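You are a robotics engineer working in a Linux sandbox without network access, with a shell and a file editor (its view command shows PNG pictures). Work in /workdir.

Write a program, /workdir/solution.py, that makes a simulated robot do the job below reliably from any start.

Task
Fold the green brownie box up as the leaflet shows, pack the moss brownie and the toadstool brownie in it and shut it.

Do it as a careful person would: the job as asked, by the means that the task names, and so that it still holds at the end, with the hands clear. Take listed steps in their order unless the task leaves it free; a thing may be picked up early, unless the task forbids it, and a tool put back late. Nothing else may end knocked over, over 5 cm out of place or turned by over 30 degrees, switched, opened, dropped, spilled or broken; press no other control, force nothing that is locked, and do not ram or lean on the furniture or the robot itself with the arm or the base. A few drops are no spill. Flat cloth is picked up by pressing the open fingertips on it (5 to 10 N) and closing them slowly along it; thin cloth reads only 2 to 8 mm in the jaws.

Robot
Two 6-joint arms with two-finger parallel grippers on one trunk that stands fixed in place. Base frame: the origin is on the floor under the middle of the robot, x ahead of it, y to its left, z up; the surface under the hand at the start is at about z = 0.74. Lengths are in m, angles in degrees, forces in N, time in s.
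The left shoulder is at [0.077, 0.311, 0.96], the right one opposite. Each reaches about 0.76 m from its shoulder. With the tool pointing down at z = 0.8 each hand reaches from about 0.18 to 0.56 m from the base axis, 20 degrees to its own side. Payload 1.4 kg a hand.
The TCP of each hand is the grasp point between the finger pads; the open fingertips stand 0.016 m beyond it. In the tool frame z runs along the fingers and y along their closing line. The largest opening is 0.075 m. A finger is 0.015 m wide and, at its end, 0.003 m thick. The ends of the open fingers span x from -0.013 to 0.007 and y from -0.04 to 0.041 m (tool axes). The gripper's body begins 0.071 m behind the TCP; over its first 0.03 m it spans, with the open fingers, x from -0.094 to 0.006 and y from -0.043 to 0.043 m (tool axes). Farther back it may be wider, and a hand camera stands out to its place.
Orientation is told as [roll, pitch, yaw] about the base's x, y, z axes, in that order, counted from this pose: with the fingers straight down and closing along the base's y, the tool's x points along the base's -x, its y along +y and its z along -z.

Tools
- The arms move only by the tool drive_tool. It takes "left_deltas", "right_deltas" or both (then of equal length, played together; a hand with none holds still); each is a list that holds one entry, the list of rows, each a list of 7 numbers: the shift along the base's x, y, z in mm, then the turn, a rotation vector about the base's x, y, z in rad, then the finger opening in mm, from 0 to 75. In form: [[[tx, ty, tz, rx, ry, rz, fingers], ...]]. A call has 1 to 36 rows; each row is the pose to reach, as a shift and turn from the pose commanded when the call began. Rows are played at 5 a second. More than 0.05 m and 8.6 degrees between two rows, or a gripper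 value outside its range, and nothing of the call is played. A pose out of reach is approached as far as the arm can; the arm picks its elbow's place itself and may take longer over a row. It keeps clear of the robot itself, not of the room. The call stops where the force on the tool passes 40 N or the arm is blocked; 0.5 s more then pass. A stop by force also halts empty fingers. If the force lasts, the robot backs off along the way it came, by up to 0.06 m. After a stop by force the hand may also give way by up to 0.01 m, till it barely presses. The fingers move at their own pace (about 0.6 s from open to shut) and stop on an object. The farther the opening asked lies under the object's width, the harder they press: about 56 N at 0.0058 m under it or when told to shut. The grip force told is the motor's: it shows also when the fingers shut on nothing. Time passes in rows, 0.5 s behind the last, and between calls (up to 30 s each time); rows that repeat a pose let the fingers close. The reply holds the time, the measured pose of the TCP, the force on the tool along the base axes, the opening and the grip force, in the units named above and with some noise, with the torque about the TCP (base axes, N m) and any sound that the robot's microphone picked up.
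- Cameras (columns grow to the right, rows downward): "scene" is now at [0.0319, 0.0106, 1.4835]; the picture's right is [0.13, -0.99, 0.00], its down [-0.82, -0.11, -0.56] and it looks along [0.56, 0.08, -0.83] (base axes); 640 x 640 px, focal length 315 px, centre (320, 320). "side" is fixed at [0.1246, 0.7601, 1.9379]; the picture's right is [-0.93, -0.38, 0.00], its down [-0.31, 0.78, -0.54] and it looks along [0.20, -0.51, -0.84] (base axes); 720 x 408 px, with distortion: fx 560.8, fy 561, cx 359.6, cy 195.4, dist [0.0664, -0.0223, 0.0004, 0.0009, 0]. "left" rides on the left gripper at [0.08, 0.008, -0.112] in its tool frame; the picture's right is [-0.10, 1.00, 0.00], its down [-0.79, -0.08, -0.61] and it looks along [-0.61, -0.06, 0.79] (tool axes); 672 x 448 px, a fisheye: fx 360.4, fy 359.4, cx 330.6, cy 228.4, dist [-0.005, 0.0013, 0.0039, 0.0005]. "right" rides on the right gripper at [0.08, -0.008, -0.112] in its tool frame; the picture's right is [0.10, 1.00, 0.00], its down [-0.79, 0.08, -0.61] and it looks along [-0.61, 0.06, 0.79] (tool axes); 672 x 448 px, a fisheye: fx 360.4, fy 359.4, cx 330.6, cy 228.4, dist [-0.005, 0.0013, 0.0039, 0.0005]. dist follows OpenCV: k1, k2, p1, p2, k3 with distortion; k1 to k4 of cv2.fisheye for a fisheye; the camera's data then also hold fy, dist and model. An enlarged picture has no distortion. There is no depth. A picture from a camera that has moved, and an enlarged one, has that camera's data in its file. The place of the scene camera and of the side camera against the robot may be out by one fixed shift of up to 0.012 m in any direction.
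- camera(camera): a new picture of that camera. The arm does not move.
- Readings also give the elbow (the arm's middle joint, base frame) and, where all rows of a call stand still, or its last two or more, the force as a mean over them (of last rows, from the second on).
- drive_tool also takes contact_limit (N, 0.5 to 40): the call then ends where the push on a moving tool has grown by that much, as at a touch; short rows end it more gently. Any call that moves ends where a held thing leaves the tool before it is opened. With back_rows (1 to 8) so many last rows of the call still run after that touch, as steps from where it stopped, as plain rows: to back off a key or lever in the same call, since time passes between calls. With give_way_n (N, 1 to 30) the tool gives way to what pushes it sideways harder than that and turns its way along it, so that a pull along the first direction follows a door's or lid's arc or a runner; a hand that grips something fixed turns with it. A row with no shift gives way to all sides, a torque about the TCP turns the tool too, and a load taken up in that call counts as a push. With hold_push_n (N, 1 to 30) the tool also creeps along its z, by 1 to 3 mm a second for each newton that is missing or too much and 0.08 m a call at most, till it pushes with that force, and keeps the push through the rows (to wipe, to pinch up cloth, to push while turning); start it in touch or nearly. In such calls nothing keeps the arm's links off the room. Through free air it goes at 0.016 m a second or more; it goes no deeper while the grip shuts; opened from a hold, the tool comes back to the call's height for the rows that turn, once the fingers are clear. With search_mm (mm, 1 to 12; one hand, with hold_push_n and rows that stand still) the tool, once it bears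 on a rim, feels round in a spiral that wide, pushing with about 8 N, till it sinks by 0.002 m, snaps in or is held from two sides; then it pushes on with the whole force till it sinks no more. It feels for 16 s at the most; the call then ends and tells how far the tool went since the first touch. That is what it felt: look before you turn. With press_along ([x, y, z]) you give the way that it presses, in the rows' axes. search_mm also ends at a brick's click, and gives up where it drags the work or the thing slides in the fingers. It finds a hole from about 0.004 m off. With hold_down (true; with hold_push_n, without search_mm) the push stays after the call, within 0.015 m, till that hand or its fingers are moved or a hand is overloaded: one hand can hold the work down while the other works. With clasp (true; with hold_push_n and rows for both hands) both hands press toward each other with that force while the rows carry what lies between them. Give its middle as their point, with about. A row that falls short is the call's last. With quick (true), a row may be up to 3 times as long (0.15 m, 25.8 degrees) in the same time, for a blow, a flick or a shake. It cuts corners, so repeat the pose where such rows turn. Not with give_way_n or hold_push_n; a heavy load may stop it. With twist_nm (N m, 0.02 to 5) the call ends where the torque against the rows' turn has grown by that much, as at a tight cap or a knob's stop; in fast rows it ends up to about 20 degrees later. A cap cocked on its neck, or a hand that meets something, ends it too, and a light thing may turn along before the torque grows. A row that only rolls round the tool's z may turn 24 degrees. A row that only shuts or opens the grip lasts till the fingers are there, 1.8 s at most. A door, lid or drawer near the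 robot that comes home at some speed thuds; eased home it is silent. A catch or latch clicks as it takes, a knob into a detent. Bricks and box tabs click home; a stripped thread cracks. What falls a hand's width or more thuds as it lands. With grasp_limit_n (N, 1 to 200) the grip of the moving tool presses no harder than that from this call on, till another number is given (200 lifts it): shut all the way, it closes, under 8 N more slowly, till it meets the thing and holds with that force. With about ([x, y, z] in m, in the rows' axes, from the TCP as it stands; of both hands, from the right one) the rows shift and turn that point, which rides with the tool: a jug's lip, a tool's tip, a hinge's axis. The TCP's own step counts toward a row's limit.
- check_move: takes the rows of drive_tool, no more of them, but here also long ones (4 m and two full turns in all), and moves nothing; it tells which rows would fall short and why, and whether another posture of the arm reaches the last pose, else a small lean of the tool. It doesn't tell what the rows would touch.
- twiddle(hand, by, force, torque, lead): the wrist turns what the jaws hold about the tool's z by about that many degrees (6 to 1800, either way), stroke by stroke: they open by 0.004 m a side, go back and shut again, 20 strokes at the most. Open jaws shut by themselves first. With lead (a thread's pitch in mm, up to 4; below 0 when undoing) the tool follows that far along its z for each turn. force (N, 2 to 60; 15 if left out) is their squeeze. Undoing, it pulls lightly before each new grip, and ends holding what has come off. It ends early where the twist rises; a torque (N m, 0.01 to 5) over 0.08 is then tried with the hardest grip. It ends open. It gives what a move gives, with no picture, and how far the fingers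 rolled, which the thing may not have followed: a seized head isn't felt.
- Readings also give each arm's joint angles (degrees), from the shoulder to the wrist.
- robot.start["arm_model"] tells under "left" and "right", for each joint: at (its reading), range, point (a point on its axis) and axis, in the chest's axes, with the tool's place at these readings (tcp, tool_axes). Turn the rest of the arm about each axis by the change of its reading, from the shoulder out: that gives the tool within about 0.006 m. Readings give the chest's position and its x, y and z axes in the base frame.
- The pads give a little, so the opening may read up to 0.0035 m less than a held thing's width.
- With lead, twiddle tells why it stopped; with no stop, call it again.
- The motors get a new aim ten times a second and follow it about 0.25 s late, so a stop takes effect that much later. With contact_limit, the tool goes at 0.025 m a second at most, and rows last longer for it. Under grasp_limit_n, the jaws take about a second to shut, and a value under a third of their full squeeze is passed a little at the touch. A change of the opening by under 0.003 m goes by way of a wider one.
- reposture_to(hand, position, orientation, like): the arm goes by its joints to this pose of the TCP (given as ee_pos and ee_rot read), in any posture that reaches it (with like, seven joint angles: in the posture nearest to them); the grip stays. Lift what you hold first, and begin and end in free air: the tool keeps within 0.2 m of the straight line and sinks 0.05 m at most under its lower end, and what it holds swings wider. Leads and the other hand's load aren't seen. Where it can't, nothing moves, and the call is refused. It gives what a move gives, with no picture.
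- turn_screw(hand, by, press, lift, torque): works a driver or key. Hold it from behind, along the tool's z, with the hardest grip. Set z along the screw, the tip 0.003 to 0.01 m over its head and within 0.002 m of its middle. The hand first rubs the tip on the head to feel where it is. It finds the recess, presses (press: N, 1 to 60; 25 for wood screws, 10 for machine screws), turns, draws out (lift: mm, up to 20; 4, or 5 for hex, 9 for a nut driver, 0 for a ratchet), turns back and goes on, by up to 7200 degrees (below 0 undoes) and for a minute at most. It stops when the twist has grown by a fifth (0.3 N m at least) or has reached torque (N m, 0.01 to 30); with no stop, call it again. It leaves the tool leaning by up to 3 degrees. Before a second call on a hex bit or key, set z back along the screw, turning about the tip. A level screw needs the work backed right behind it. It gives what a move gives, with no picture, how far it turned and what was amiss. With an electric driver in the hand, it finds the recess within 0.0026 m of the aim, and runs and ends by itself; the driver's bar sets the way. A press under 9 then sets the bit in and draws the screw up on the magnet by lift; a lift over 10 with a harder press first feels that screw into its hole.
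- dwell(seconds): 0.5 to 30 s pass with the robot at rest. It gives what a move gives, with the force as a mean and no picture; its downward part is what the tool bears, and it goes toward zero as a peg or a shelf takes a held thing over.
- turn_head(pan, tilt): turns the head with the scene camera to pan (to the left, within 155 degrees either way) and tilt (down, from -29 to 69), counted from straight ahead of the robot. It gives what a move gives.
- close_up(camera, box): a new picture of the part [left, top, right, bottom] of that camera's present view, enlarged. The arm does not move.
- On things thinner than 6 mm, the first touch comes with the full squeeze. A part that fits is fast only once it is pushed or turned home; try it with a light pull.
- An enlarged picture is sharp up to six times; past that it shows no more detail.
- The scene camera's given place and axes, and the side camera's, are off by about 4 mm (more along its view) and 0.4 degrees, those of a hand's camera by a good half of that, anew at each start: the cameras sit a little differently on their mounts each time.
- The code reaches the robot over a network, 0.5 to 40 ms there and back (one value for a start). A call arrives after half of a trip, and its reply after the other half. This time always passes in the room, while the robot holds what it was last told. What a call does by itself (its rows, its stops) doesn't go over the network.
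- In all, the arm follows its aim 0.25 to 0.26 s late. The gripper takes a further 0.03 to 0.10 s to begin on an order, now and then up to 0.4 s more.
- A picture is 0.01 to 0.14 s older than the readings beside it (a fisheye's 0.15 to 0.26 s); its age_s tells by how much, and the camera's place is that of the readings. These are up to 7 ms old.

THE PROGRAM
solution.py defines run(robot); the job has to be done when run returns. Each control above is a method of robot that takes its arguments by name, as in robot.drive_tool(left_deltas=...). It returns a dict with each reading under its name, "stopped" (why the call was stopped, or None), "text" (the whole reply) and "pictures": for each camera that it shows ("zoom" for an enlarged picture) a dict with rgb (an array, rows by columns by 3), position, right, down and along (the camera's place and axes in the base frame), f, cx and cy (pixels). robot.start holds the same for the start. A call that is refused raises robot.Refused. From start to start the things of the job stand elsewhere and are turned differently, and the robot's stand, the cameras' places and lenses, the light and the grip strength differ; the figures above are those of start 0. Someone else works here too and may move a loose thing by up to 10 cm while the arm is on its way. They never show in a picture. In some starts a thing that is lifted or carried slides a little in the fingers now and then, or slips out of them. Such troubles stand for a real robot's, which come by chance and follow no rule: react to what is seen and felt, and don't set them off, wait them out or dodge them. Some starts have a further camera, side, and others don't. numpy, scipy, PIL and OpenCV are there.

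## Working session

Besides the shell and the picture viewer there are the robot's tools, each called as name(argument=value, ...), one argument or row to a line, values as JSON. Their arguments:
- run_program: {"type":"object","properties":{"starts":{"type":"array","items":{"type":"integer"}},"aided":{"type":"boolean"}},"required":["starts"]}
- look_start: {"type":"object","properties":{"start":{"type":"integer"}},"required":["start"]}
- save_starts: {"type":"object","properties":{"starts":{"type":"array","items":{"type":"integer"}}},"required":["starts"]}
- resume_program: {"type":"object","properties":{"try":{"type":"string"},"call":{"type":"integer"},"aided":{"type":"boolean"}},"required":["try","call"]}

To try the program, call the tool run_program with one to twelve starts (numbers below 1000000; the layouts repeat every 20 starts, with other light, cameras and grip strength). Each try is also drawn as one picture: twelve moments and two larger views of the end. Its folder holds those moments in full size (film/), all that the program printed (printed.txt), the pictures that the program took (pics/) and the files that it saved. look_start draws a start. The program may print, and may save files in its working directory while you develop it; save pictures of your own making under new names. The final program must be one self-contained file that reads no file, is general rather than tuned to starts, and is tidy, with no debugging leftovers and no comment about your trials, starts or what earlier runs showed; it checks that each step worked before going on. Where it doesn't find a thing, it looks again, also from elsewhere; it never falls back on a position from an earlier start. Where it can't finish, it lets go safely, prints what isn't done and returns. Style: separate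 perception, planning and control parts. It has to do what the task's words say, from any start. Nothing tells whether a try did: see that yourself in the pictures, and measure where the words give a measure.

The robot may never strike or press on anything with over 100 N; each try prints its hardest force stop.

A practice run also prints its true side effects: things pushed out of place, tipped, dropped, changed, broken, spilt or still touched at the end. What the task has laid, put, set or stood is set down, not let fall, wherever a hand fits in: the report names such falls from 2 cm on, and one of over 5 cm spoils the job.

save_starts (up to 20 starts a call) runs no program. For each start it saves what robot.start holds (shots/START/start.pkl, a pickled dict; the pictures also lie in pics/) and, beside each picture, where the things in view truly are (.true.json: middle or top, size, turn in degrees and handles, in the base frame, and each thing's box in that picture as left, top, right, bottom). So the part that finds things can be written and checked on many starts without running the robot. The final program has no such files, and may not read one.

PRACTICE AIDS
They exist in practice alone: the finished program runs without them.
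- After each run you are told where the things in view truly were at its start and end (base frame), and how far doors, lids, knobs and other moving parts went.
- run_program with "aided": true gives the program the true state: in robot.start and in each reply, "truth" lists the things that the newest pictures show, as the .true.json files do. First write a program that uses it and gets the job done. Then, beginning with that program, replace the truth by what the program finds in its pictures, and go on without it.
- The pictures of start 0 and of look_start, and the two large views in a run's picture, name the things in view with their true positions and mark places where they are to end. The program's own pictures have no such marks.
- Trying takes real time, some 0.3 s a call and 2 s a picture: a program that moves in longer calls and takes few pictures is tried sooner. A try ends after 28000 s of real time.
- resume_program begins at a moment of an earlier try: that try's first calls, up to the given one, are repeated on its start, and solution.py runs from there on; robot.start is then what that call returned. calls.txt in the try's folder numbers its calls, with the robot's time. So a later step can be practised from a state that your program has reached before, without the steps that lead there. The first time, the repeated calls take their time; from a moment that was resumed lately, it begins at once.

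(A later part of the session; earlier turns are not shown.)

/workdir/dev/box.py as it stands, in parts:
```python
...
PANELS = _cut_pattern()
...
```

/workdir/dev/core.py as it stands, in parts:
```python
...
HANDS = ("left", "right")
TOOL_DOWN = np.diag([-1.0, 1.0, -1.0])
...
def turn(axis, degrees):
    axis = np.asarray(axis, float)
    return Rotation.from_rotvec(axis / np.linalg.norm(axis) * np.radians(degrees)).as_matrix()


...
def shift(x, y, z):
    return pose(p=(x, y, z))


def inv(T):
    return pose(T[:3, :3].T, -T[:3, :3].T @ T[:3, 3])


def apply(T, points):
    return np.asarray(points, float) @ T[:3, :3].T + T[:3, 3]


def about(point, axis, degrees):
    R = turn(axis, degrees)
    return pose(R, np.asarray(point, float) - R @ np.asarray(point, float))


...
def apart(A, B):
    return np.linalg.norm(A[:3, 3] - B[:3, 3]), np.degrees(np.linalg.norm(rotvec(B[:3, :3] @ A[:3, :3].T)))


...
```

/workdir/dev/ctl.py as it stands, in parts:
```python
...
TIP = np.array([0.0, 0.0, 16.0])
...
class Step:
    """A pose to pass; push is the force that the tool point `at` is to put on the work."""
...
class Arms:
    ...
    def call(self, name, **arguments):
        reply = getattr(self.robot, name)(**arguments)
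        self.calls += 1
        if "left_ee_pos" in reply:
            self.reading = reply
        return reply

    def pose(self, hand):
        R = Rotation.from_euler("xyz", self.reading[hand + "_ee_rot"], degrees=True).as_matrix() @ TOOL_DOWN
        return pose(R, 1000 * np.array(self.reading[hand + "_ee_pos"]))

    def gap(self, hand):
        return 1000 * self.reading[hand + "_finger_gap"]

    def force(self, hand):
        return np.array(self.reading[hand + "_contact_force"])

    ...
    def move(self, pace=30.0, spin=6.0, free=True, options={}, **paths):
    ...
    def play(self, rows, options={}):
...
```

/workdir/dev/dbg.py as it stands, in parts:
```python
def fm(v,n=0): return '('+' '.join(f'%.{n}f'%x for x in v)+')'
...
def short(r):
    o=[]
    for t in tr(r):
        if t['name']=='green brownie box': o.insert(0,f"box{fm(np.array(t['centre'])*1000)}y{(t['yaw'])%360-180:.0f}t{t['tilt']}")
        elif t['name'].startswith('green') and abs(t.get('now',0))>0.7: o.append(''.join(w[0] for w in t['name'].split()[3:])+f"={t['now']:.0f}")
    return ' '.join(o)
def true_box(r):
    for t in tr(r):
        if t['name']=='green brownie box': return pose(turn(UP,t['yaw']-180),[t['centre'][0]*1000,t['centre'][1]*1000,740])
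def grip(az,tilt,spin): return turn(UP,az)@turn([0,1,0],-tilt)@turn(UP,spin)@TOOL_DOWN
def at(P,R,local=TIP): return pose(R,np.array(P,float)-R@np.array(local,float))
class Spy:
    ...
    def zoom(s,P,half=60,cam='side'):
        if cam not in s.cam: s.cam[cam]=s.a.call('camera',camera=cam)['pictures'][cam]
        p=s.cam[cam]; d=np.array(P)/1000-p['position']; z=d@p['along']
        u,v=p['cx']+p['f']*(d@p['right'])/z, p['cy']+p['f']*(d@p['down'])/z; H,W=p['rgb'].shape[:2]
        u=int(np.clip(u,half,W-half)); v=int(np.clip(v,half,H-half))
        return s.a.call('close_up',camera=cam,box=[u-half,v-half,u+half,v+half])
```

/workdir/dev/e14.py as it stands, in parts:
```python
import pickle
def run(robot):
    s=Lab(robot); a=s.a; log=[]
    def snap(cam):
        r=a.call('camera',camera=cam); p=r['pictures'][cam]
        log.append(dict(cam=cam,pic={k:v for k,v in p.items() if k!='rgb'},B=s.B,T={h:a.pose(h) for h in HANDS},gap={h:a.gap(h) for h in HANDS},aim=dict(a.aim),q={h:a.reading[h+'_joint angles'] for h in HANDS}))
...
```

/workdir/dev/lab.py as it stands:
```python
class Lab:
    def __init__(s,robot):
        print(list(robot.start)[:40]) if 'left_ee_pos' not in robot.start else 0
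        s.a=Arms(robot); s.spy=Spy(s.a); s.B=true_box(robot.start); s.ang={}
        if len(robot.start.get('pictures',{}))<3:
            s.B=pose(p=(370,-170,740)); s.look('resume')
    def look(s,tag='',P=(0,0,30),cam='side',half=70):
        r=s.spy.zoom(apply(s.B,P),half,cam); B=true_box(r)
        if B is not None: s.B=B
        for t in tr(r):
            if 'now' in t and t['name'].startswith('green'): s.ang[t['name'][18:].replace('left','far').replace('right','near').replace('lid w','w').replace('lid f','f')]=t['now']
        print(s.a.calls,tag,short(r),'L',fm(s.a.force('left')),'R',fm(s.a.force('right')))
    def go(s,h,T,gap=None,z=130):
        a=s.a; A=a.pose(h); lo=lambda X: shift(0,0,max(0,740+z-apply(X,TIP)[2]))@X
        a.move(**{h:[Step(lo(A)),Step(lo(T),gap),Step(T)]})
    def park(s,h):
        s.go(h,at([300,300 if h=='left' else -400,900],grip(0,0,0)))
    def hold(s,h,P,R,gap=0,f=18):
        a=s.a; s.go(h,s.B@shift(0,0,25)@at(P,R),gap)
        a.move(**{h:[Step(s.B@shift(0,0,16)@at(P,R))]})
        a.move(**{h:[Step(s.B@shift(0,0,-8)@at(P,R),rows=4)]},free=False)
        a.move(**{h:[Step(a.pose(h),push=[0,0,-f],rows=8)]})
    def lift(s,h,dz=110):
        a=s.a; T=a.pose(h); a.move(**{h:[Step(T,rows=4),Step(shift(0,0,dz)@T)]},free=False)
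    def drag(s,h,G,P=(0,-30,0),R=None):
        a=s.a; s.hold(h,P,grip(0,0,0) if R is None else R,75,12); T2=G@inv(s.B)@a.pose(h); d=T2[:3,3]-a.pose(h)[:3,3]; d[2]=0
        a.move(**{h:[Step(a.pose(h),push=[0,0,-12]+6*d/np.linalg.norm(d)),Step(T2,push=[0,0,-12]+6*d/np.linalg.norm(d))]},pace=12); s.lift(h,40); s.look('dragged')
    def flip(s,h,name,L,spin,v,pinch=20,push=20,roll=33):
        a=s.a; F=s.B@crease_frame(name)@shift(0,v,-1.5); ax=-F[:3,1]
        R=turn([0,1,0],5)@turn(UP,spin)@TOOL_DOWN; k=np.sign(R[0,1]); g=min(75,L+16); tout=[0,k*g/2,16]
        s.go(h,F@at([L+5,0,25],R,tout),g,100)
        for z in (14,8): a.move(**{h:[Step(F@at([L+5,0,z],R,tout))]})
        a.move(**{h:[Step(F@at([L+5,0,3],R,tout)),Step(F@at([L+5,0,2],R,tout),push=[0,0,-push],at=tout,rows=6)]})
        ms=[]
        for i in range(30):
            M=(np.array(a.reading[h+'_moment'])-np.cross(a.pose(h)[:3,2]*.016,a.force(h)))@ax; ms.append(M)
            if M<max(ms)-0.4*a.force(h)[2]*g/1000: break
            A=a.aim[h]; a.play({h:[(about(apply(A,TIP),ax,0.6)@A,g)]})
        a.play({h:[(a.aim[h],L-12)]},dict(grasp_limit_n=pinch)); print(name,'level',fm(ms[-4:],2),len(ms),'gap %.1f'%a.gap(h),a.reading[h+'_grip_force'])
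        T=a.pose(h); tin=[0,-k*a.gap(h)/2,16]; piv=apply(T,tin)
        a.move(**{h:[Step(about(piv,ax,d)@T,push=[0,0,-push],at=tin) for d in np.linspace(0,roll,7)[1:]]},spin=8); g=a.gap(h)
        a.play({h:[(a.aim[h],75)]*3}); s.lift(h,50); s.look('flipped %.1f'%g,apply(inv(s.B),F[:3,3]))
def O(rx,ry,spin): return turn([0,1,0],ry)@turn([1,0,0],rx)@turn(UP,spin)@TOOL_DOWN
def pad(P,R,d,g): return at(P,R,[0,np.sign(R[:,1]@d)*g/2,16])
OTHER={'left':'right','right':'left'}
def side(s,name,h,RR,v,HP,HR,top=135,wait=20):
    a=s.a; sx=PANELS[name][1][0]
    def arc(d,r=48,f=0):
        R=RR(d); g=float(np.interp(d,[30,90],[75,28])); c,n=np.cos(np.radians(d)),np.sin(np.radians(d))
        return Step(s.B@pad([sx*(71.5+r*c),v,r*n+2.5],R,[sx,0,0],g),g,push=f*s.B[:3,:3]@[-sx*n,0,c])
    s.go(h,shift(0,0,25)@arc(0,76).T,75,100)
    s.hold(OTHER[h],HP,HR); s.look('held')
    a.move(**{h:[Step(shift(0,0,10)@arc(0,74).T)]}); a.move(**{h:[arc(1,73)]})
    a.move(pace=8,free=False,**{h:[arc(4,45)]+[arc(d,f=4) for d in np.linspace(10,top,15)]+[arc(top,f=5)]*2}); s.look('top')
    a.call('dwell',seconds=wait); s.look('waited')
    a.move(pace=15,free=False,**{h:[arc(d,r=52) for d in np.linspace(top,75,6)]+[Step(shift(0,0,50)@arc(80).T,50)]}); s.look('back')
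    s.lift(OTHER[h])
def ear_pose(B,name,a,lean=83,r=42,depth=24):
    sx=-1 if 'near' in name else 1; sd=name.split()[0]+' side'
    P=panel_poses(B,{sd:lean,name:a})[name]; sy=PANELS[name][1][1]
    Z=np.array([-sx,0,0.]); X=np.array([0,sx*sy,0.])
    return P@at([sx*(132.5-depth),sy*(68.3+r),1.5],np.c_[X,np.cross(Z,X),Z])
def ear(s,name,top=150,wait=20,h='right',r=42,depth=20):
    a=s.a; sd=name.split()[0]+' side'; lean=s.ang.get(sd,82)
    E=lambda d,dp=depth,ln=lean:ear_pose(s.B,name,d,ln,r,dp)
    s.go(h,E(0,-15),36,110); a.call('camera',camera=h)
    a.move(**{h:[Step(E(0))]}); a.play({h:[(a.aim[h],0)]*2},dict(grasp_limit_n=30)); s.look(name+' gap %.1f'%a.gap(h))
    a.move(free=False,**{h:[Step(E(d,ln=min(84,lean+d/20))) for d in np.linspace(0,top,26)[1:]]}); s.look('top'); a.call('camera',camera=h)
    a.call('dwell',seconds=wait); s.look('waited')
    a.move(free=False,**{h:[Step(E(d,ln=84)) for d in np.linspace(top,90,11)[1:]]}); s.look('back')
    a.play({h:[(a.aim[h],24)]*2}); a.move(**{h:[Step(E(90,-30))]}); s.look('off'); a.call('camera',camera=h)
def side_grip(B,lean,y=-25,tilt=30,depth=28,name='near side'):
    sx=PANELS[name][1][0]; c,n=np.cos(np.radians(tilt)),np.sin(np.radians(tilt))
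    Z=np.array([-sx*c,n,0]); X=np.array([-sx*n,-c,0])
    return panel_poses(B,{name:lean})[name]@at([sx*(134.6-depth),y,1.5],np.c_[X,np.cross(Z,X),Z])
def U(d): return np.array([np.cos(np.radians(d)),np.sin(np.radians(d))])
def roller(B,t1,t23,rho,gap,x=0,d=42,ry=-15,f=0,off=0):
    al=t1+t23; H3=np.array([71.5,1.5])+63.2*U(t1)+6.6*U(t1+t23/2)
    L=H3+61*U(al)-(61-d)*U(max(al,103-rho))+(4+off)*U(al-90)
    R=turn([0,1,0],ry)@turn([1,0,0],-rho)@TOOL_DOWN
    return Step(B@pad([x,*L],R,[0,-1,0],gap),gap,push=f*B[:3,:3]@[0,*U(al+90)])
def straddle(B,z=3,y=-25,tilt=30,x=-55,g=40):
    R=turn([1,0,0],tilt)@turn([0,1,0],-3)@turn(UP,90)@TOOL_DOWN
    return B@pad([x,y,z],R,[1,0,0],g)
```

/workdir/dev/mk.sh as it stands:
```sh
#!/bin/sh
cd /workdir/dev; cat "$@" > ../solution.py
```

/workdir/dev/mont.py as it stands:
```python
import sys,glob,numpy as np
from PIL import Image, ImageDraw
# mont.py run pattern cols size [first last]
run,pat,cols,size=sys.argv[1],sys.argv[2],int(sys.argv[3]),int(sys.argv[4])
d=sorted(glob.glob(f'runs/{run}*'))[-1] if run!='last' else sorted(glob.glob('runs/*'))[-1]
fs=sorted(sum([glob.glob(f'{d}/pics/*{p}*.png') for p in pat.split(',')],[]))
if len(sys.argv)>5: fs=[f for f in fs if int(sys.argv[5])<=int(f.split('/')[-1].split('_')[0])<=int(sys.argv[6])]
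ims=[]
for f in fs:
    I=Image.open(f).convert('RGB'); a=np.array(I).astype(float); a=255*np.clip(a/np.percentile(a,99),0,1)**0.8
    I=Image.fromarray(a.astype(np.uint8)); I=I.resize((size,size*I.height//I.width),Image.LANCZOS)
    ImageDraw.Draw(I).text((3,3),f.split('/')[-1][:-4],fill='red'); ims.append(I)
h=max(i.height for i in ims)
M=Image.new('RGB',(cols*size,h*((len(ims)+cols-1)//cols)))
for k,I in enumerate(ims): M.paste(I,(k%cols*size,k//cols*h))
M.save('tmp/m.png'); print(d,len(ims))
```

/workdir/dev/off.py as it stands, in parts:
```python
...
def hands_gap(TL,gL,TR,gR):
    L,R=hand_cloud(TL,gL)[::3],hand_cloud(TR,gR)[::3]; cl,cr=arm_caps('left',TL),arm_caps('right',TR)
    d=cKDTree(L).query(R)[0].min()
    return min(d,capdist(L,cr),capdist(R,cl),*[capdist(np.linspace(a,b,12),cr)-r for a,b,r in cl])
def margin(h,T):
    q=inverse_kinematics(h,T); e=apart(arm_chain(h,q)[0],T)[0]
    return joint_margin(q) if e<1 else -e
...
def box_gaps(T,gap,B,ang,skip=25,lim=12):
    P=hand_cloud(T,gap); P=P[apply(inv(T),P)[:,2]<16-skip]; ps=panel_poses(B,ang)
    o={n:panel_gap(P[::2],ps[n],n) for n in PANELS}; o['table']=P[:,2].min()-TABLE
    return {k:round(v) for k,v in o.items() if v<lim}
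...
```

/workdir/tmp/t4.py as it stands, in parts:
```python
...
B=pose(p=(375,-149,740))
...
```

resume_program(
  try="026_start2",
  call=149,
  aided=true,
)

```text
start 2: the program ran to its end; ended at 409 s after 49 calls; force stops 0; side effects: bake box front is still touched; bake box inner is still touched; picture: runs/032_start2/film.png
truly, at the start (base frame, m): green brownie box middle [0.368, -0.106, 0.741], turned -179.0 degrees; moss brownie middle [0.259, 0.208, 0.758], turned -93.0 degrees; green brownie box inside top [0.368, -0.108, 0.743], turned -179.0 degrees; toadstool brownie middle [0.379, 0.202, 0.758], turned -93.0 degrees; green brownie box right side middle [0.265, -0.109, 0.741], turned to -0.0 degrees (shut 90.0, open 0.0); green brownie box front wall middle [0.366, -0.003, 0.741], turned to -0.0 degrees (shut 90.0, open 0.0); green brownie box right front ear middle [0.263, -0.011, 0.741], turned to -0.0 degrees (shut 90.0, open 0.0); green brownie box wall top middle [0.366, 0.032, 0.741], turned to -0.0 degrees (shut 90.0, open 0.0); green brownie box inner wall middle [0.365, 0.066, 0.741], turned to -0.0 degrees (shut 90.0, open 0.0); green brownie box right back ear middle [0.267, -0.206, 0.741], turned to 0.0 degrees (shut 90.0, open 0.0); green brownie box back wall middle [0.371, -0.21, 0.741], turned to -0.0 degrees (shut 90.0, open 0.0); green brownie box left side middle [0.472, -0.104, 0.741], turned to -0.0 degrees (shut 90.0, open 0.0); green brownie box left front ear middle [0.469, -0.007, 0.741], turned to -0.0 degrees (shut 90.0, open 0.0); marble brownie board middle [0.319, 0.205, 0.744], turned -93.0 degrees; green brownie box left back ear middle [0.473, -0.202, 0.741], turned to 0.0 degrees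 (shut 90.0, open 0.0); green brownie box lid middle [0.373, -0.308, 0.741], turned to -0.0 degrees (shut 90.0, open 0.0)
truly, at the end (base frame, m): green brownie box middle [0.384, -0.122, 0.794], turned 176.0 degrees; moss brownie middle [0.259, 0.208, 0.758], turned -93.0 degrees; green brownie box inside top [0.384, -0.124, 0.795], turned 176.0 degrees; toadstool brownie middle [0.379, 0.202, 0.758], turned -93.0 degrees; green brownie box front wall middle [0.384, -0.055, 0.836], turned to 89.5 degrees (shut 90.0, open 0.0); green brownie box inner wall middle [0.382, -0.074, 0.841], turned to 114.5 degrees (shut 90.0, open 0.0); green brownie box left front ear middle [0.427, -0.062, 0.842], turned to 89.6 degrees (shut 90.0, open 0.0); green brownie box wall top middle [0.379, -0.062, 0.869], turned to 41.0 degrees (shut 90.0, open 0.0); green brownie box right front ear middle [0.34, -0.056, 0.831], turned to 89.6 degrees (shut 90.0, open 0.0); green brownie box left side middle [0.452, -0.132, 0.835], turned to 86.9 degrees (shut 90.0, open 0.0); green brownie box right side middle [0.308, -0.121, 0.816], turned to 86.9 degrees (shut 90.0, open 0.0); green brownie box left back ear middle [0.419, -0.197, 0.822], turned to 89.5 degrees (shut 90.0, open 0.0); green brownie box right back ear middle [0.333, -0.192, 0.811], turned to 88.0 degrees (shut 90.0, open 0.0); green brownie box back wall middle [0.379, -0.224, 0.779], turned to -0.2 degrees (shut 90.0, open 0.0); green brownie box lid flap middle [0.368, -0.413, 0.752], turned to 0.2 degrees (shut 90.0, open 0.0); green brownie box right lid wing middle [0.284, -0.318, 0.753], turned to 0.3 degrees (shut 90.0, open 0.0)
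truly, parts that move: green brownie box right side turns from 90 (shut) to 0 (open) degrees: -0 at the start, -0 to 90.4 on the way, 86.9 at the end; green brownie box front wall turns from 90 (shut) to 0 (open) degrees: -0 at the start, -0 to 90.5 on the way, 89.5 at the end; green brownie box right front ear turns from 90 (shut) to 0 (open) degrees: -0 at the start, -0 to 92.8 on the way, 89.6 at the end; green brownie box wall top turns from 90 (shut) to 0 (open) degrees: -0 at the start, -0.1 to 57.6 on the way, 41 at the end; green brownie box inner wall turns from 90 (shut) to 0 (open) degrees: -0 at the start, -0 to 122.2 on the way, 114.5 at the end; green brownie box right back ear turns from 90 (shut) to 0 (open) degrees: 0 at the start, 0 to 88.8 on the way, 88 at the end; green brownie box back wall turns from 90 (shut) to 0 (open) degrees: -0 at the start, -0.2 to 7.7 on the way, -0.2 at the end; green brownie box left side turns from 90 (shut) to 0 (open) degrees: -0 at the start, -0 to 87.6 on the way, 86.9 at the end
2 resume box(375 -149 742)y-1t0 lfe=89 rfe=90 ls=81 rbe=89 rs=82 L (-1 0 -2) R (-6 2 -2)
10 down box(379 -154 742)y-2t0 rs=90 rbe=89 iw=4 wt=4 rfe=90 fw=8 lbe=90 ls=81 lfe=89 L (-3 3 3) R (-7 -6 16)
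12 up box(381 -156 741)y-4t0 iw=6 rs=90 rbe=89 wt=7 fw=90 rfe=90 lfe=90 lbe=90 ls=81 L (-7 8 1) R (-3 -4 13)
14 roll 90 f4 e(10 2 1) box(381 -156 741)y-4t0 wt=42 iw=52 fw=90 rs=90 rbe=89 lfe=96 rfe=93 ls=81 lbe=90 L (-7 6 6) R (-4 -3 14)
17 roll 105 f4 e(5 1 0) box(381 -156 741)y-4t0 wt=35 iw=75 fw=90 rs=90 lfe=93 rbe=89 rfe=90 ls=82 lbe=90 L (-5 5 4) R (-4 -3 13)
20 roll 120 f4 e(2 1 -5) box(381 -156 741)y-4t0 iw=84 wt=34 fw=89 rs=90 lfe=90 rbe=89 rfe=90 ls=82 lbe=90 L (-6 6 6) R (-4 -3 13)
24 roll 135 f4 e(-3 0 -5) box(381 -156 741)y-4t0 iw=99 wt=32 fw=89 rs=90 lfe=90 rbe=89 rfe=90 ls=83 lbe=90 L (-2 1 12) R (-5 -6 18)
29 roll 150 f4 e(-6 -1 -1) box(382 -156 741)y-4t0 iw=110 fw=89 wt=40 lfe=90 rs=90 rbe=89 rfe=90 ls=86 lbe=90 L (-0 -0 6) R (-5 -6 18)
35 right gone box(382 -145 741)y-4t0 iw=112 fw=89 lfe=90 wt=42 rfe=90 ls=86 rs=86 lbe=90 rbe=88 L (1 -0 4) R (-6 4 -1)
38 roll 165 f4 e(-5 -14 11) box(381 -140 742)y-5t0 fw=90 iw=122 lfe=90 wt=44 rfe=90 ls=87 rs=87 lbe=90 rbe=88 L (-5 8 4) R (-3 2 -2)
41 roll 180 f4 e(-4 -18 13) box(380 -135 742)y-5t0 fw=90 iw=122 lfe=90 wt=55 rfe=90 ls=87 rs=87 lbe=90 rbe=88 L (-6 10 2) R (-4 2 -2)
[] 8.4
44 pinched box(380 -134 743)y-5t2 fw=90 iw=122 lfe=90 wt=57 rfe=90 ls=88 rs=88 lbe=90 rbe=88 bw=2 L (-6 9 3) R (-3 2 -2)
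47 open box(382 -128 742)y-5t0 fw=90 iw=117 lfe=90 wt=44 rfe=90 ls=87 rs=87 lbe=90 rbe=88 L (4 -6 -1) R (-3 1 -2)
49 end box(384 -122 794)y-4t11 fw=90 iw=114 lfe=90 wt=41 rfe=90 ls=87 rs=87 lbe=90 rbe=88 L (1 0 -0) R (-2 2 -1)
```

```bash
cd /workdir; python3 dev/mont.py last left 4 400
```

```text
runs/032_start2 7
```

View /workdir/tmp/m.png

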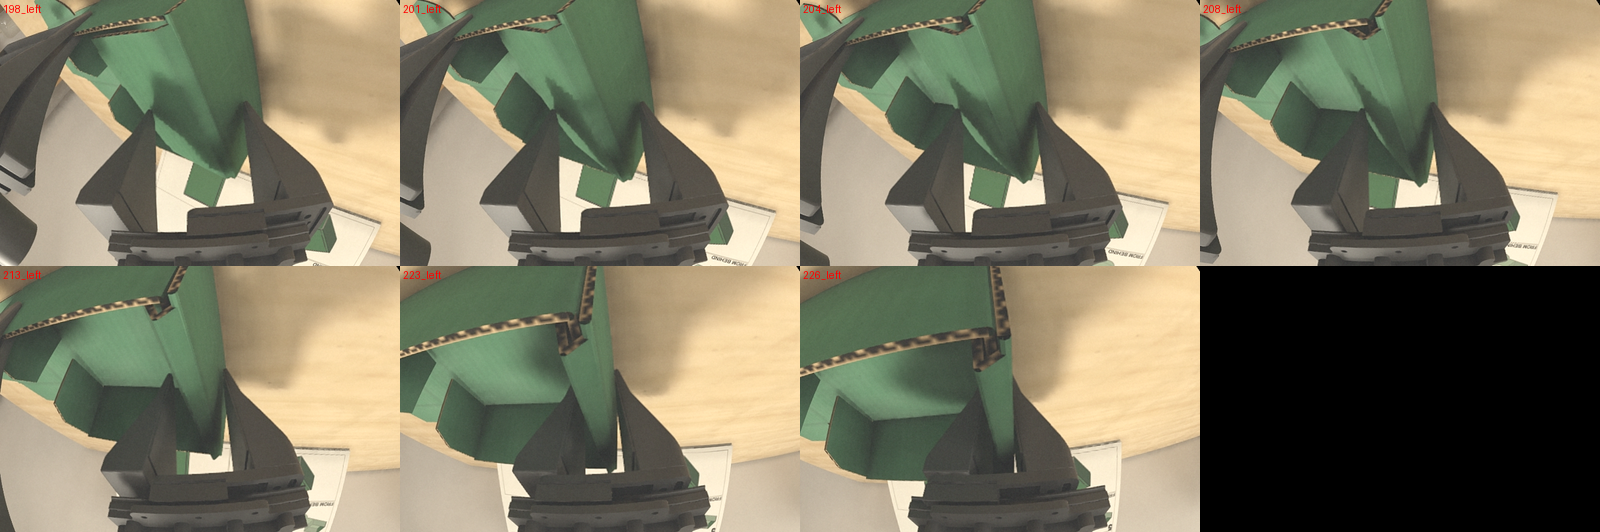

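```bash
cd /workdir/dev
python3 - <<'E'
s=open('e15.py').read()
s=s[:s.index('    f=4\n')]+'''    seq=[(90,50,45,45),(91,70,41,60),(91,90,35,62),(91,105,30,57),(91,120,24,51),(91,135,18,44),(91,150,12,34)]
    a.move(left=[roller(B,*q,10,f=4,ry=ry) for q in seq],pace=7,spin=4,free=False); s.look('rolled')
    def W(z,g,f=0): return Step(B@at([10,68.3,z],turn([0,1,0],ry)@TOOL_DOWN),g,push=[0,0,-f],rows=4)
    def rep(t): s.look(t+' gap %.1f %s %s'%(a.gap('left'),fm(apply(inv(B)@a.pose('left'),TIP)),[l for l in a.reading['text'].split('\\n') if 'click' in l or 'sound' in l]))
    a.move(left=[W(36,20)],free=False); rep('upright')
    for lim,f in ((6,12),(10,22),(15,32)):
        a.play({'left':[(a.aim['left'],0)]*2},dict(grasp_limit_n=lim)); rep('shut')
        a.move(left=[W(25,0,f*.7),W(14,0,f)],free=False); rep('slid'); a.call('camera',camera='left')
        a.move(left=[Step(a.pose('left'),rows=3)],free=False); a.play({'left':[(a.aim['left'],20)]*2}); rep('eased')
        a.move(left=[W(38,20)],free=False); rep('up')
    a.move(left=[W(38,60),W(100,60)],free=False); rep('off')
'''
open('e15.py','w').write(s)
E
./mk.sh core.py box.py ctl.py dbg.py lab.py e15.py
```

```text
(no output)
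```

resume_program(
  try="026_start2",
  call=149,
  aided=true,
)

```text
start 2: the program crashed; ended at 400 s after 31 calls; force stops 0; side effects: bake box front is still touched; bake box inner is still touched; bake box right side is still touched; picture: runs/033_start2/film.png
truly, at the start (base frame, m): green brownie box middle [0.368, -0.106, 0.741], turned -179.0 degrees; moss brownie middle [0.259, 0.208, 0.758], turned -93.0 degrees; green brownie box inside top [0.368, -0.108, 0.743], turned -179.0 degrees; toadstool brownie middle [0.379, 0.202, 0.758], turned -93.0 degrees; green brownie box right side middle [0.265, -0.109, 0.741], turned to -0.0 degrees (shut 90.0, open 0.0); green brownie box front wall middle [0.366, -0.003, 0.741], turned to -0.0 degrees (shut 90.0, open 0.0); green brownie box right front ear middle [0.263, -0.011, 0.741], turned to -0.0 degrees (shut 90.0, open 0.0); green brownie box wall top middle [0.366, 0.032, 0.741], turned to -0.0 degrees (shut 90.0, open 0.0); green brownie box inner wall middle [0.365, 0.066, 0.741], turned to -0.0 degrees (shut 90.0, open 0.0); green brownie box right back ear middle [0.267, -0.206, 0.741], turned to 0.0 degrees (shut 90.0, open 0.0); green brownie box back wall middle [0.371, -0.21, 0.741], turned to -0.0 degrees (shut 90.0, open 0.0); green brownie box left side middle [0.472, -0.104, 0.741], turned to -0.0 degrees (shut 90.0, open 0.0); green brownie box left front ear middle [0.469, -0.007, 0.741], turned to -0.0 degrees (shut 90.0, open 0.0); marble brownie board middle [0.319, 0.205, 0.744], turned -93.0 degrees; green brownie box left back ear middle [0.473, -0.202, 0.741], turned to 0.0 degrees (shut 90.0, open 0.0); green brownie box lid middle [0.373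, -0.308, 0.741], turned to -0.0 degrees (shut 90.0, open 0.0)
truly, at the end (base frame, m): green brownie box middle [0.38, -0.155, 0.741], turned 176.0 degrees; moss brownie middle [0.259, 0.208, 0.758], turned -93.0 degrees; green brownie box inside top [0.38, -0.157, 0.743], turned 176.0 degrees; toadstool brownie middle [0.379, 0.202, 0.758], turned -93.0 degrees; green brownie box front wall middle [0.384, -0.084, 0.773], turned to 90.4 degrees (shut 90.0, open 0.0); green brownie box inner wall middle [0.384, -0.09, 0.777], turned to 119.9 degrees (shut 90.0, open 0.0); green brownie box wall top middle [0.384, -0.087, 0.806], turned to 59.7 degrees (shut 90.0, open 0.0); green brownie box left front ear middle [0.427, -0.09, 0.774], turned to 90.0 degrees (shut 90.0, open 0.0); green brownie box right side middle [0.309, -0.15, 0.773], turned to 91.3 degrees (shut 90.0, open 0.0); green brownie box right front ear middle [0.343, -0.084, 0.772], turned to 90.0 degrees (shut 90.0, open 0.0); green brownie box right back ear middle [0.334, -0.221, 0.772], turned to 88.7 degrees (shut 90.0, open 0.0); green brownie box left side middle [0.452, -0.16, 0.773], turned to 87.7 degrees (shut 90.0, open 0.0); green brownie box back wall middle [0.373, -0.258, 0.742], turned to 0.1 degrees (shut 90.0, open 0.0); green brownie box left back ear middle [0.419, -0.226, 0.774], turned to 90.2 degrees (shut 90.0, open 0.0); green brownie box right lid wing middle [0.276, -0.353, 0.742], turned to 0.4 degrees (shut 90.0, open 0.0); green brownie box lid middle [0.367, -0.356, 0.742], turned to -0.1 degrees (shut 90.0, open 0.0)
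truly, parts that move: green brownie box right side turns from 90 (shut) to 0 (open) degrees: -0 at the start, -0 to 91.4 on the way, 91.3 at the end; green brownie box front wall turns from 90 (shut) to 0 (open) degrees: -0 at the start, -0 to 90.5 on the way, 90.4 at the end; green brownie box right front ear turns from 90 (shut) to 0 (open) degrees: -0 at the start, -0 to 90.3 on the way, 90 at the end; green brownie box wall top turns from 90 (shut) to 0 (open) degrees: -0 at the start, -0.1 to 59.7 on the way, 59.7 at the end; green brownie box inner wall turns from 90 (shut) to 0 (open) degrees: -0 at the start, -0 to 123.2 on the way, 119.9 at the end; green brownie box right back ear turns from 90 (shut) to 0 (open) degrees: 0 at the start, 0 to 88.8 on the way, 88.7 at the end; green brownie box back wall turns from 90 (shut) to 0 (open) degrees: -0 at the start, -0 to 7.7 on the way, 0.1 at the end; green brownie box left side turns from 90 (shut) to 0 (open) degrees: -0 at the start, -0 to 87.7 on the way, 87.7 at the end
2 resume box(375 -149 742)y-1t0 lfe=89 rfe=90 ls=81 rbe=89 rs=82 L (-1 0 -2) R (-6 2 -2)
10 down box(379 -155 742)y-2t0 rs=90 rbe=89 iw=4 wt=4 rfe=90 fw=8 lbe=90 ls=81 lfe=88 L (-4 3 3) R (-4 -3 12)
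12 up box(380 -157 741)y-4t0 iw=6 rs=90 rbe=89 wt=11 fw=88 rfe=90 lfe=89 lbe=90 ls=81 L (-6 7 1) R (-3 -2 12)
15 rolled box(380 -157 741)y-4t0 wt=27 iw=102 fw=90 rs=91 lfe=90 rbe=89 rfe=90 ls=83 lbe=90 L (-2 2 14) R (-5 -6 16)
17 upright gap 24.3 (16 57 47) [] box(380 -157 741)y-4t0 wt=32 iw=113 fw=90 rs=91 lfe=90 rbe=89 rfe=90 ls=84 lbe=90 L (-6 9 5) R (-5 -4 16)
19 shut gap 26.1 (16 57 47) [] box(380 -157 741)y-4t0 wt=36 iw=108 fw=89 rs=91 lfe=90 rbe=89 rfe=90 ls=85 lbe=90 L (-7 9 6) R (-3 -5 16)
21 slid gap 25.8 (16 58 5) [] box(380 -157 741)y-4t0 fw=90 iw=116 lfe=90 rs=91 rbe=89 wt=48 rfe=90 ls=86 lbe=90 L (0 -1 15) R (-4 -4 14)
25 eased gap 25.5 (20 58 9) [] box(380 -157 741)y-4t0 fw=90 iw=117 lfe=90 rs=91 rbe=89 wt=47 rfe=90 ls=87 lbe=90 L (-0 1 1) R (-4 -5 16)
28 up gap 19.8 (9 62 27) [] box(380 -155 742)y-4t1 iw=122 fw=90 wt=44 lfe=90 rs=91 rfe=90 rbe=89 ls=87 lbe=90 L (-1 -1 -6) R (-2 -4 16)
30 shut gap 10.8 (9 66 27) [] box(380 -155 742)y-4t1 iw=123 fw=90 wt=54 lfe=90 rs=91 rfe=90 rbe=89 ls=88 lbe=90 L (2 -1 -1) R (-2 -5 16)
Traceback (most recent call last):
  File "solution.py", line 395, in run
    a.move(left=[W(25,0,f*.7),W(14,0,f)],free=False); rep('slid'); a.call('camera',camera='left')
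    ~~~~~~^^^^^^^^^^^^^^^^^^^^^^^^^^^^^^^^^^^^^^^^^^
  File "solution.py", line 228, in move
    reply = self.play({h: rows for h, (rows, _) in planned.items()}, options)
  File "solution.py", line 251, in play
    raise Blocked(cut)
<run_path>.Blocked: stopped in row 8 (left hand): the arm was blocked; the commanded pose is now the measured one
```

```bash
cd /workdir
cat > tmp/t7.py <<'E'
import sys; sys.path.insert(0,'dev')
from off import *
exec(open('dev/lab.py').read())
B=pose(p=(372,-215,740))
def arc(sx,RR,v,d,r=48,c0=71.5):
    R=RR(d); g=float(np.interp(d,[30,90],[75,28])); c,n=np.cos(np.radians(d)),np.sin(np.radians(d))
    return B@pad([sx*(c0+r*c),v,r*n+2.5],R,[sx,0,0],g),g
for az,tl,sp in ((-60,35,-90),(-60,42,-90),(-70,42,-90),(-70,42,90),(-60,42,90)):
  TH=B@at([-25,25,3],grip(az,tl,sp)); print('far holder',az,tl,sp,round(margin('left',TH)),round(margin('left',shift(0,0,-70)@TH)),round(margin('left',shift(0,0,130)@TH)),[round(hands_gap(TH,0,*arc(1,lambda d:O(20,10,90),-25,d))) for d in (90,135,156)],box_gaps(TH,0,B,{'far side':156,'far front ear':-55,'near side':10}))
TH=B@at([22,-28,3],O(25,4,90))
for rx in (-25,-35):
  RR=lambda d:O(rx,np.interp(d,[20,110],[-12,-30]),-90)
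  print('near pusher',rx,[round(margin('left',arc(-1,RR,25,d,r)[0])) for d,r in ((0,76),(45,48),(90,48),(135,48),(156,48))],[round(hands_gap(*arc(-1,RR,25,d),TH,0)) for d in (90,135,156)],box_gaps(*arc(-1,RR,25,156),B,{'far side':94,'near side':156,'near front ear':-55}),box_gaps(TH,0,B,{'far side':94,'near side':156,'near back ear':-55}))
for n in ('near front ear','far front ear','near back ear','far back ear'): print(n,[round(margin('right',ear_pose(B,n,d,86))) for d in (-30,-15,0,90,150)])
TH=side_grip(B,90)
for ry in (-22,-28): print('roller',ry,[(round(margin('left',T)),round(hands_gap(T,q[3],TH,3))) for q in ((12,2,45,0),(90,20,45,0),(91,90,35,62),(91,135,18,44),(91,180,0,12)) for T in [roller(B,*q,10,ry=ry).T]])
B=pose(p=(400,-85,740))
for az,tl,sp in ((-60,45,90),(-75,45,90),(-75,50,90),(-60,50,90),(-60,45,0),(-75,45,45)):
  TH=B@at([0,-155,3],grip(az,tl,sp)); print('lid holder',az,tl,sp,round(margin('left',TH)),round(margin('left',shift(0,0,-70)@TH)),round(margin('left',shift(0,0,100)@TH)),[round(hands_gap(TH,0,*arc(sx,lambda d:O(20,10*sx,90),-220,165,42,67))) for sx in (-1,1)],box_gaps(TH,0,B,{'far side':91,'near side':91,**{n:90 for n in PANELS if 'ear' in n.split()}},lim=25))
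print('wings',[[round(margin('right',arc(sx,lambda d:O(20,10*sx,90),-220,d,r,67)[0])) for d,r in ((0,66),(90,42),(165,42))] for sx in (-1,1)])
E
python3 tmp/t7.py
```

```text
far holder -60 35 -90 32 32 32 [78, 45, 32] {}
far holder -60 42 -90 32 32 32 [88, 56, 43] {}
far holder -70 42 -90 22 22 22 [84, 53, 40] {}
far holder -70 42 90 42 42 42 [64, 47, 35] {'far side': 6, 'far front ear': -1}
far holder -60 42 90 33 33 33 [73, 51, 39] {'far front ear': 1}
near pusher -25 [62, 58, 62, 60, 59] [44, 19, 14] {} {}
near pusher -35 [71, 73, 75, 71, 68] [45, 21, 17] {} {}
near front ear [46, 52, 55, 53, 42]
far front ear [-23, -8, 7, 34, 34]
near back ear [16, 27, 32, 52, 44]
far back ear [1, 16, 31, 38, 39]
roller -22 [(53, 208), (71, 69), (67, 41), (51, 30), (19, 16)]
roller -28 [(48, 208), (74, 69), (72, 38), (57, 28), (31, 13)]
lid holder -60 45 90 33 33 33 [33, 39] {'back wall': 12, 'lid': 12, 'near side': 7, 'near back ear': -1, 'far side': 9, 'far back ear': -1, 'table': 15}
lid holder -75 45 90 45 38 43 [36, 40] {'back wall': 12, 'lid': 12, 'near back ear': -1, 'far side': -1, 'far back ear': -1, 'table': 15}
lid holder -75 50 90 46 38 46 [45, 48] {'base': 24, 'back wall': 9, 'lid': 10, 'near side': 25, 'near back ear': 0, 'far side': -1, 'far back ear': -1, 'table': 12}
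lid holder -60 50 90 33 33 33 [41, 47] {'base': 23, 'back wall': 9, 'lid': 9, 'near side': 5, 'near back ear': -1, 'far side': 9, 'far back ear': -1, 'table': 12}
lid holder -60 45 0 44 40 38 [0, 0] {'base': 6, 'back wall': 14, 'lid': 14, 'near side': -1, 'near back ear': 15, 'far back ear': 14, 'table': 9}
lid holder -75 45 45 38 33 33 [16, 9] {'back wall': 10, 'lid': 11, 'near side': 1, 'near back ear': 5, 'far side': 22, 'far back ear': -1, 'table': 13}
wings [[21, 22, 23], [21, 24, 24]]
```

```bash
cd /workdir; cat > tmp/t8.py <<'E'
import sys,itertools; sys.path.insert(0,'dev')
from off import *
exec(open('dev/lab.py').read())
B=pose(p=(400,-85,740))
def arc(sx,R,v,d,r=42,c0=67):
    g=float(np.interp(d,[30,90],[75,20])); c,n=np.cos(np.radians(d)),np.sin(np.radians(d))
    return B@pad([sx*(c0+r*c),v,r*n+2.5],R,[sx,0,0],g),g
for sx in (-1,1):
  res=[]
  for hy,az,tl,sp in itertools.product((-175,-190),(-45,-60,-75,-90,-105),(33,40),(90,-90)):
    TH=B@at([-sx*35,hy,3],grip(az,tl,sp)); m=min(margin('left',shift(0,0,z)@TH) for z in (-70,0,100))
    if m<10: continue
    g=hands_gap(TH,0,*arc(sx,O(25,12*sx,90),-222,165))
    b=box_gaps(TH,0,B,{'far side':91,'near side':91,**{n:90 for n in PANELS if 'ear' in n.split()},'near wing':97*(sx>0)},lim=40); b=min([40]+[v for k,v in b.items() if k not in('lid','back wall','table','base','far wing' if sx>0 else 'near wing')])
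    res.append((round(min(g/2,b,m)),hy,az,tl,sp,round(m),round(g),b))
  print(sx); [print(r) for r in sorted(res)[::-1][:6]]
E
python3 tmp/t8.py
```

```text
-1
(1, -175, -75, 40, -90, 14, 1, 6)
(1, -190, -75, 40, -90, 14, 1, 18)
(0, -175, -60, 40, -90, 26, 1, 13)
(0, -190, -60, 40, -90, 13, 0, 16)
(-1, -175, -45, 40, 90, 21, 1, -1)
(-1, -175, -60, 40, 90, 19, 6, -1)
1
(3, -190, -60, 33, 90, 22, 23, 3)
(1, -175, -90, 40, 90, 11, 21, 1)
(0, -175, -60, 33, 90, 31, 34, 0)
(-1, -175, -45, 40, 90, 16, 55, -1)
(-1, -175, -45, 40, -90, 33, 59, -1)
(-1, -175, -45, 33, 90, 15, 43, -1)
```

```bash
cd /workdir/dev; python3 - <<'E'
s=open('lab.py').read()
s='import pickle\n'+s
s=s.replace("s.ang={}\n","s.ang={}; s.log=[]; s.cam='side' if 'side' in robot.start.get('pictures',{}) else 'scene'\n",1)
s=s.replace("""    def look(s,tag='',P=(0,0,30),cam='side',half=70):
        r=s.spy.zoom(apply(s.B,P),half,cam); B=true_box(r)
""","""    def snap(s,cam,tag=''):
        a=s.a; r=a.call('camera',camera=cam); s.take(r)
        s.log.append(dict(cam=cam,tag=tag,call=a.calls,pic={k:v for k,v in r['pictures'][cam].items() if k!='rgb'},B=s.B,ang=dict(s.ang),T={h:a.pose(h) for h in HANDS},gap={h:a.gap(h) for h in HANDS},aim=dict(a.aim),force={h:a.force(h) for h in HANDS}))
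        pickle.dump(s.log,open('log.pkl','wb'))
    def look(s,tag='',P=(0,0,30),half=70):
        r=s.spy.zoom(apply(s.B,P),half,s.cam); s.take(r)
        print(s.a.calls,tag,short(r),'L',fm(s.a.force('left')),'R',fm(s.a.force('right')))
    def take(s,r):
        B=true_box(r)
""")
s=s.replace("""=t['now']
        print(s.a.calls,tag,short(r),'L',fm(s.a.force('left')),'R',fm(s.a.force('right')))
""","=t['now']\n")
s=s.replace("for z in (14,8): a.move(**{h:[Step(F@at([L+5,0,z],R,tout))]})","s.snap(h,'flip '+name)\n        for z in (14,8): a.move(**{h:[Step(F@at([L+5,0,z],R,tout))]})")
s=s.replace("s.lift(h,50); s.look('flipped","s.lift(h,50); s.snap(h,'flipped '+name); s.look('flipped")
s=s.replace("s.hold(OTHER[h],HP,HR); s.look('held')","s.hold(OTHER[h],HP,HR); s.look('held'); s.snap(h,'held '+name)")
s=s.replace("""    a.call('dwell',seconds=wait); s.look('waited')
    a.move(pace=15""","""    for k in range(2):
        s.snap(h,'top '+name); e=goal-s.ang[name]
        if abs(e)>2: top+=0.8*e; a.move(free=False,**{h:[arc(top,f=5)]*2})
    a.call('dwell',seconds=wait); s.look('waited %.0f'%top)
    a.move(pace=15""")
s=s.replace("top=135,wait=20):\n    a=s.a;","goal=156,wait=15):\n    a=s.a; top=goal-4;")
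s=s.replace("arc(d,r=52) for d in np.linspace(top,75,6)]+[Step(shift(0,0,50)@arc(80).T,50)]}); s.look('back')","arc(d,r=52) for d in np.linspace(top,85,6)]+[Step(shift(0,0,50)@arc(85).T,50)]}); s.snap(h,'up '+name); s.look('back')")
a=s.index('def ear(s,name'); b=s.index('def side_grip')
s=s[:a]+'''def ear(s,name,top=150,wait=20,h='right',r=42,depth=20):
    a=s.a; sd=name.split()[0]+' side'; lean=s.ang.get(sd,90); d0=0 if name=='far front ear' else -12
    E=lambda d,dp=depth,ln=lean:ear_pose(s.B,name,d,ln,r,dp)
    out=shift(*(s.B[:3,0]*PANELS[sd][1][0]*r*np.sin(np.radians(d0-s.ang.get(name,0)))))
    s.go(h,out@E(d0,-15),44,110); s.snap(h,'above '+name)
    a.move(**{h:[Step(out@E(d0))]}); a.play({h:[(a.aim[h],0)]*2},dict(grasp_limit_n=30)); g=a.gap(h)
    a.move(free=False,spin=8,**{h:[Step(E(d,ln=np.interp(d,[0,30],[lean,86]))) for d in np.linspace(d0,top,22)]}); s.snap(h,'top '+name)
    a.call('dwell',seconds=wait); s.look(name+' gap %.1f'%g)
    a.move(free=False,spin=8,**{h:[Step(E(d,ln=np.interp(d,[90,120],[89,86]))) for d in np.linspace(top,90,9)[1:]]})
    a.play({h:[(a.aim[h],24)]*2}); a.move(**{h:[Step(E(90,-30,89))]}); s.snap(h,'off '+name); s.look('off %d'%wait)
def front(s,ry=-25):
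    a=s.a; G=lambda B,dp=28,ln=90: side_grip(B,ln,depth=dp)
    s.go('right',G(s.B,-15),36,110); s.go('left',roller(s.B@shift(0,35,22),10,2,45,0,-30,ry=ry).T,0,60); s.snap('right','above side'); s.snap('left','before wall')
    a.move(right=[Step(G(s.B))]); a.play({'right':[(a.aim['right'],0)]*2},dict(grasp_limit_n=200))
    T=a.pose('right'); tilt=about(apply(s.B,[0,-71.5,0]),s.B[:3,0],10); B=s.B.copy()
    a.move(right=[Step(tilt@T,rows=4)],left=[Step(roller(B@shift(0,32,0),14,2,45,0,-30,ry=ry).T,rows=4)],free=False)
    a.move(left=[roller(B,14,2,45,0,-30,ry=ry)],pace=12)
    a.move(right=[Step(T,rows=3),Step(T,push=[0,0,-10],rows=4)],free=False); s.look('down'); B=s.B.copy()
    a.move(left=[roller(B,t,0.2*t,45,0,-30+t/3,f=2,ry=ry) for t in np.linspace(15,90,12)],pace=14,free=False); s.snap('left','wall up'); s.look('up'); B=s.B.copy()
    seq=[(90,50,45,45),(91,70,41,60),(91,90,35,62),(91,105,30,57),(91,120,24,51),(91,135,18,44),(91,150,12,34)]
    a.move(left=[roller(B,*q,10,f=4,ry=ry) for q in seq],pace=7,spin=4,free=False); s.snap('left','rolled'); s.look('rolled')
    def W(z,g,f=0,B=B): return Step(B@at([10,68.3,z],turn([0,1,0],ry)@TOOL_DOWN),g,push=[0,0,-f],rows=4)
    def rep(t): s.look(t+' gap %.1f %s %s'%(a.gap('left'),fm(apply(inv(B)@a.pose('left'),TIP)),[l for l in a.reading['text'].split('\\n') if 'click' in l or 'sound' in l]))
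    a.move(left=[W(30,22)],free=False); rep('upright')
    a.move(right=[Step(a.pose('right'),rows=3)],free=False); a.play({'right':[(a.aim['right'],24)]*2}); a.move(right=[Step(G(B,-40))]); rep('let go')
    a.play({'left':[(a.aim['left'],0)]*2},dict(grasp_limit_n=12)); rep('shut'); s.snap('left','shut')
    a.move(left=[Step(a.pose('left'),push=[0,0,-14],rows=5)],free=False); rep('pressed')
    a.move(left=[Step(a.pose('left'),rows=3)],free=False); a.play({'left':[(a.aim['left'],40)]*2}); rep('eased'); s.snap('left','eased')
'''+s[b:]
open('lab.py','w').write(s)
E
cat > e16.py <<'E'
def run(robot):
    s=Lab(robot); a=s.a
    for x,name,spin,v in ((415,'near side',-90,25),(372,'far side',90,-25)):
        G=pose(p=(x,-215,740))
        for k in range(2):
            d,r=apart(s.B,G)
            if d>12 or r>3: s.drag('right',G)
        s.flip('right',name,63,spin,v)
    side(s,'far side','right',lambda d:O(20,10,90),-25,[-25,25,3],grip(-60,42,-90))
    s.park('left'); s.go('right',s.B@at([25,-60,100],O(25,5,90)),0)
    side(s,'near side','left',lambda d:O(-35,np.interp(d,[20,110],[-12,-30]),-90),28,[22,-28,3],O(25,4,90))
    s.park('right'); s.hold('left',[10,183,3],grip(-85,40,90)); s.look('held')
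    for n,w in (('near front ear',4),('far front ear',8),('far back ear',12),('near back ear',20)): ear(s,n,wait=w)
    s.lift('left',40); front(s)
E
./mk.sh core.py box.py ctl.py dbg.py lab.py e16.py; python3 -c "import ast;ast.parse(open('../solution.py').read())"; ls ../shots/19/pics ../shots/13/pics | grep side.png
```

```text
000_side.png
000_side.png
```

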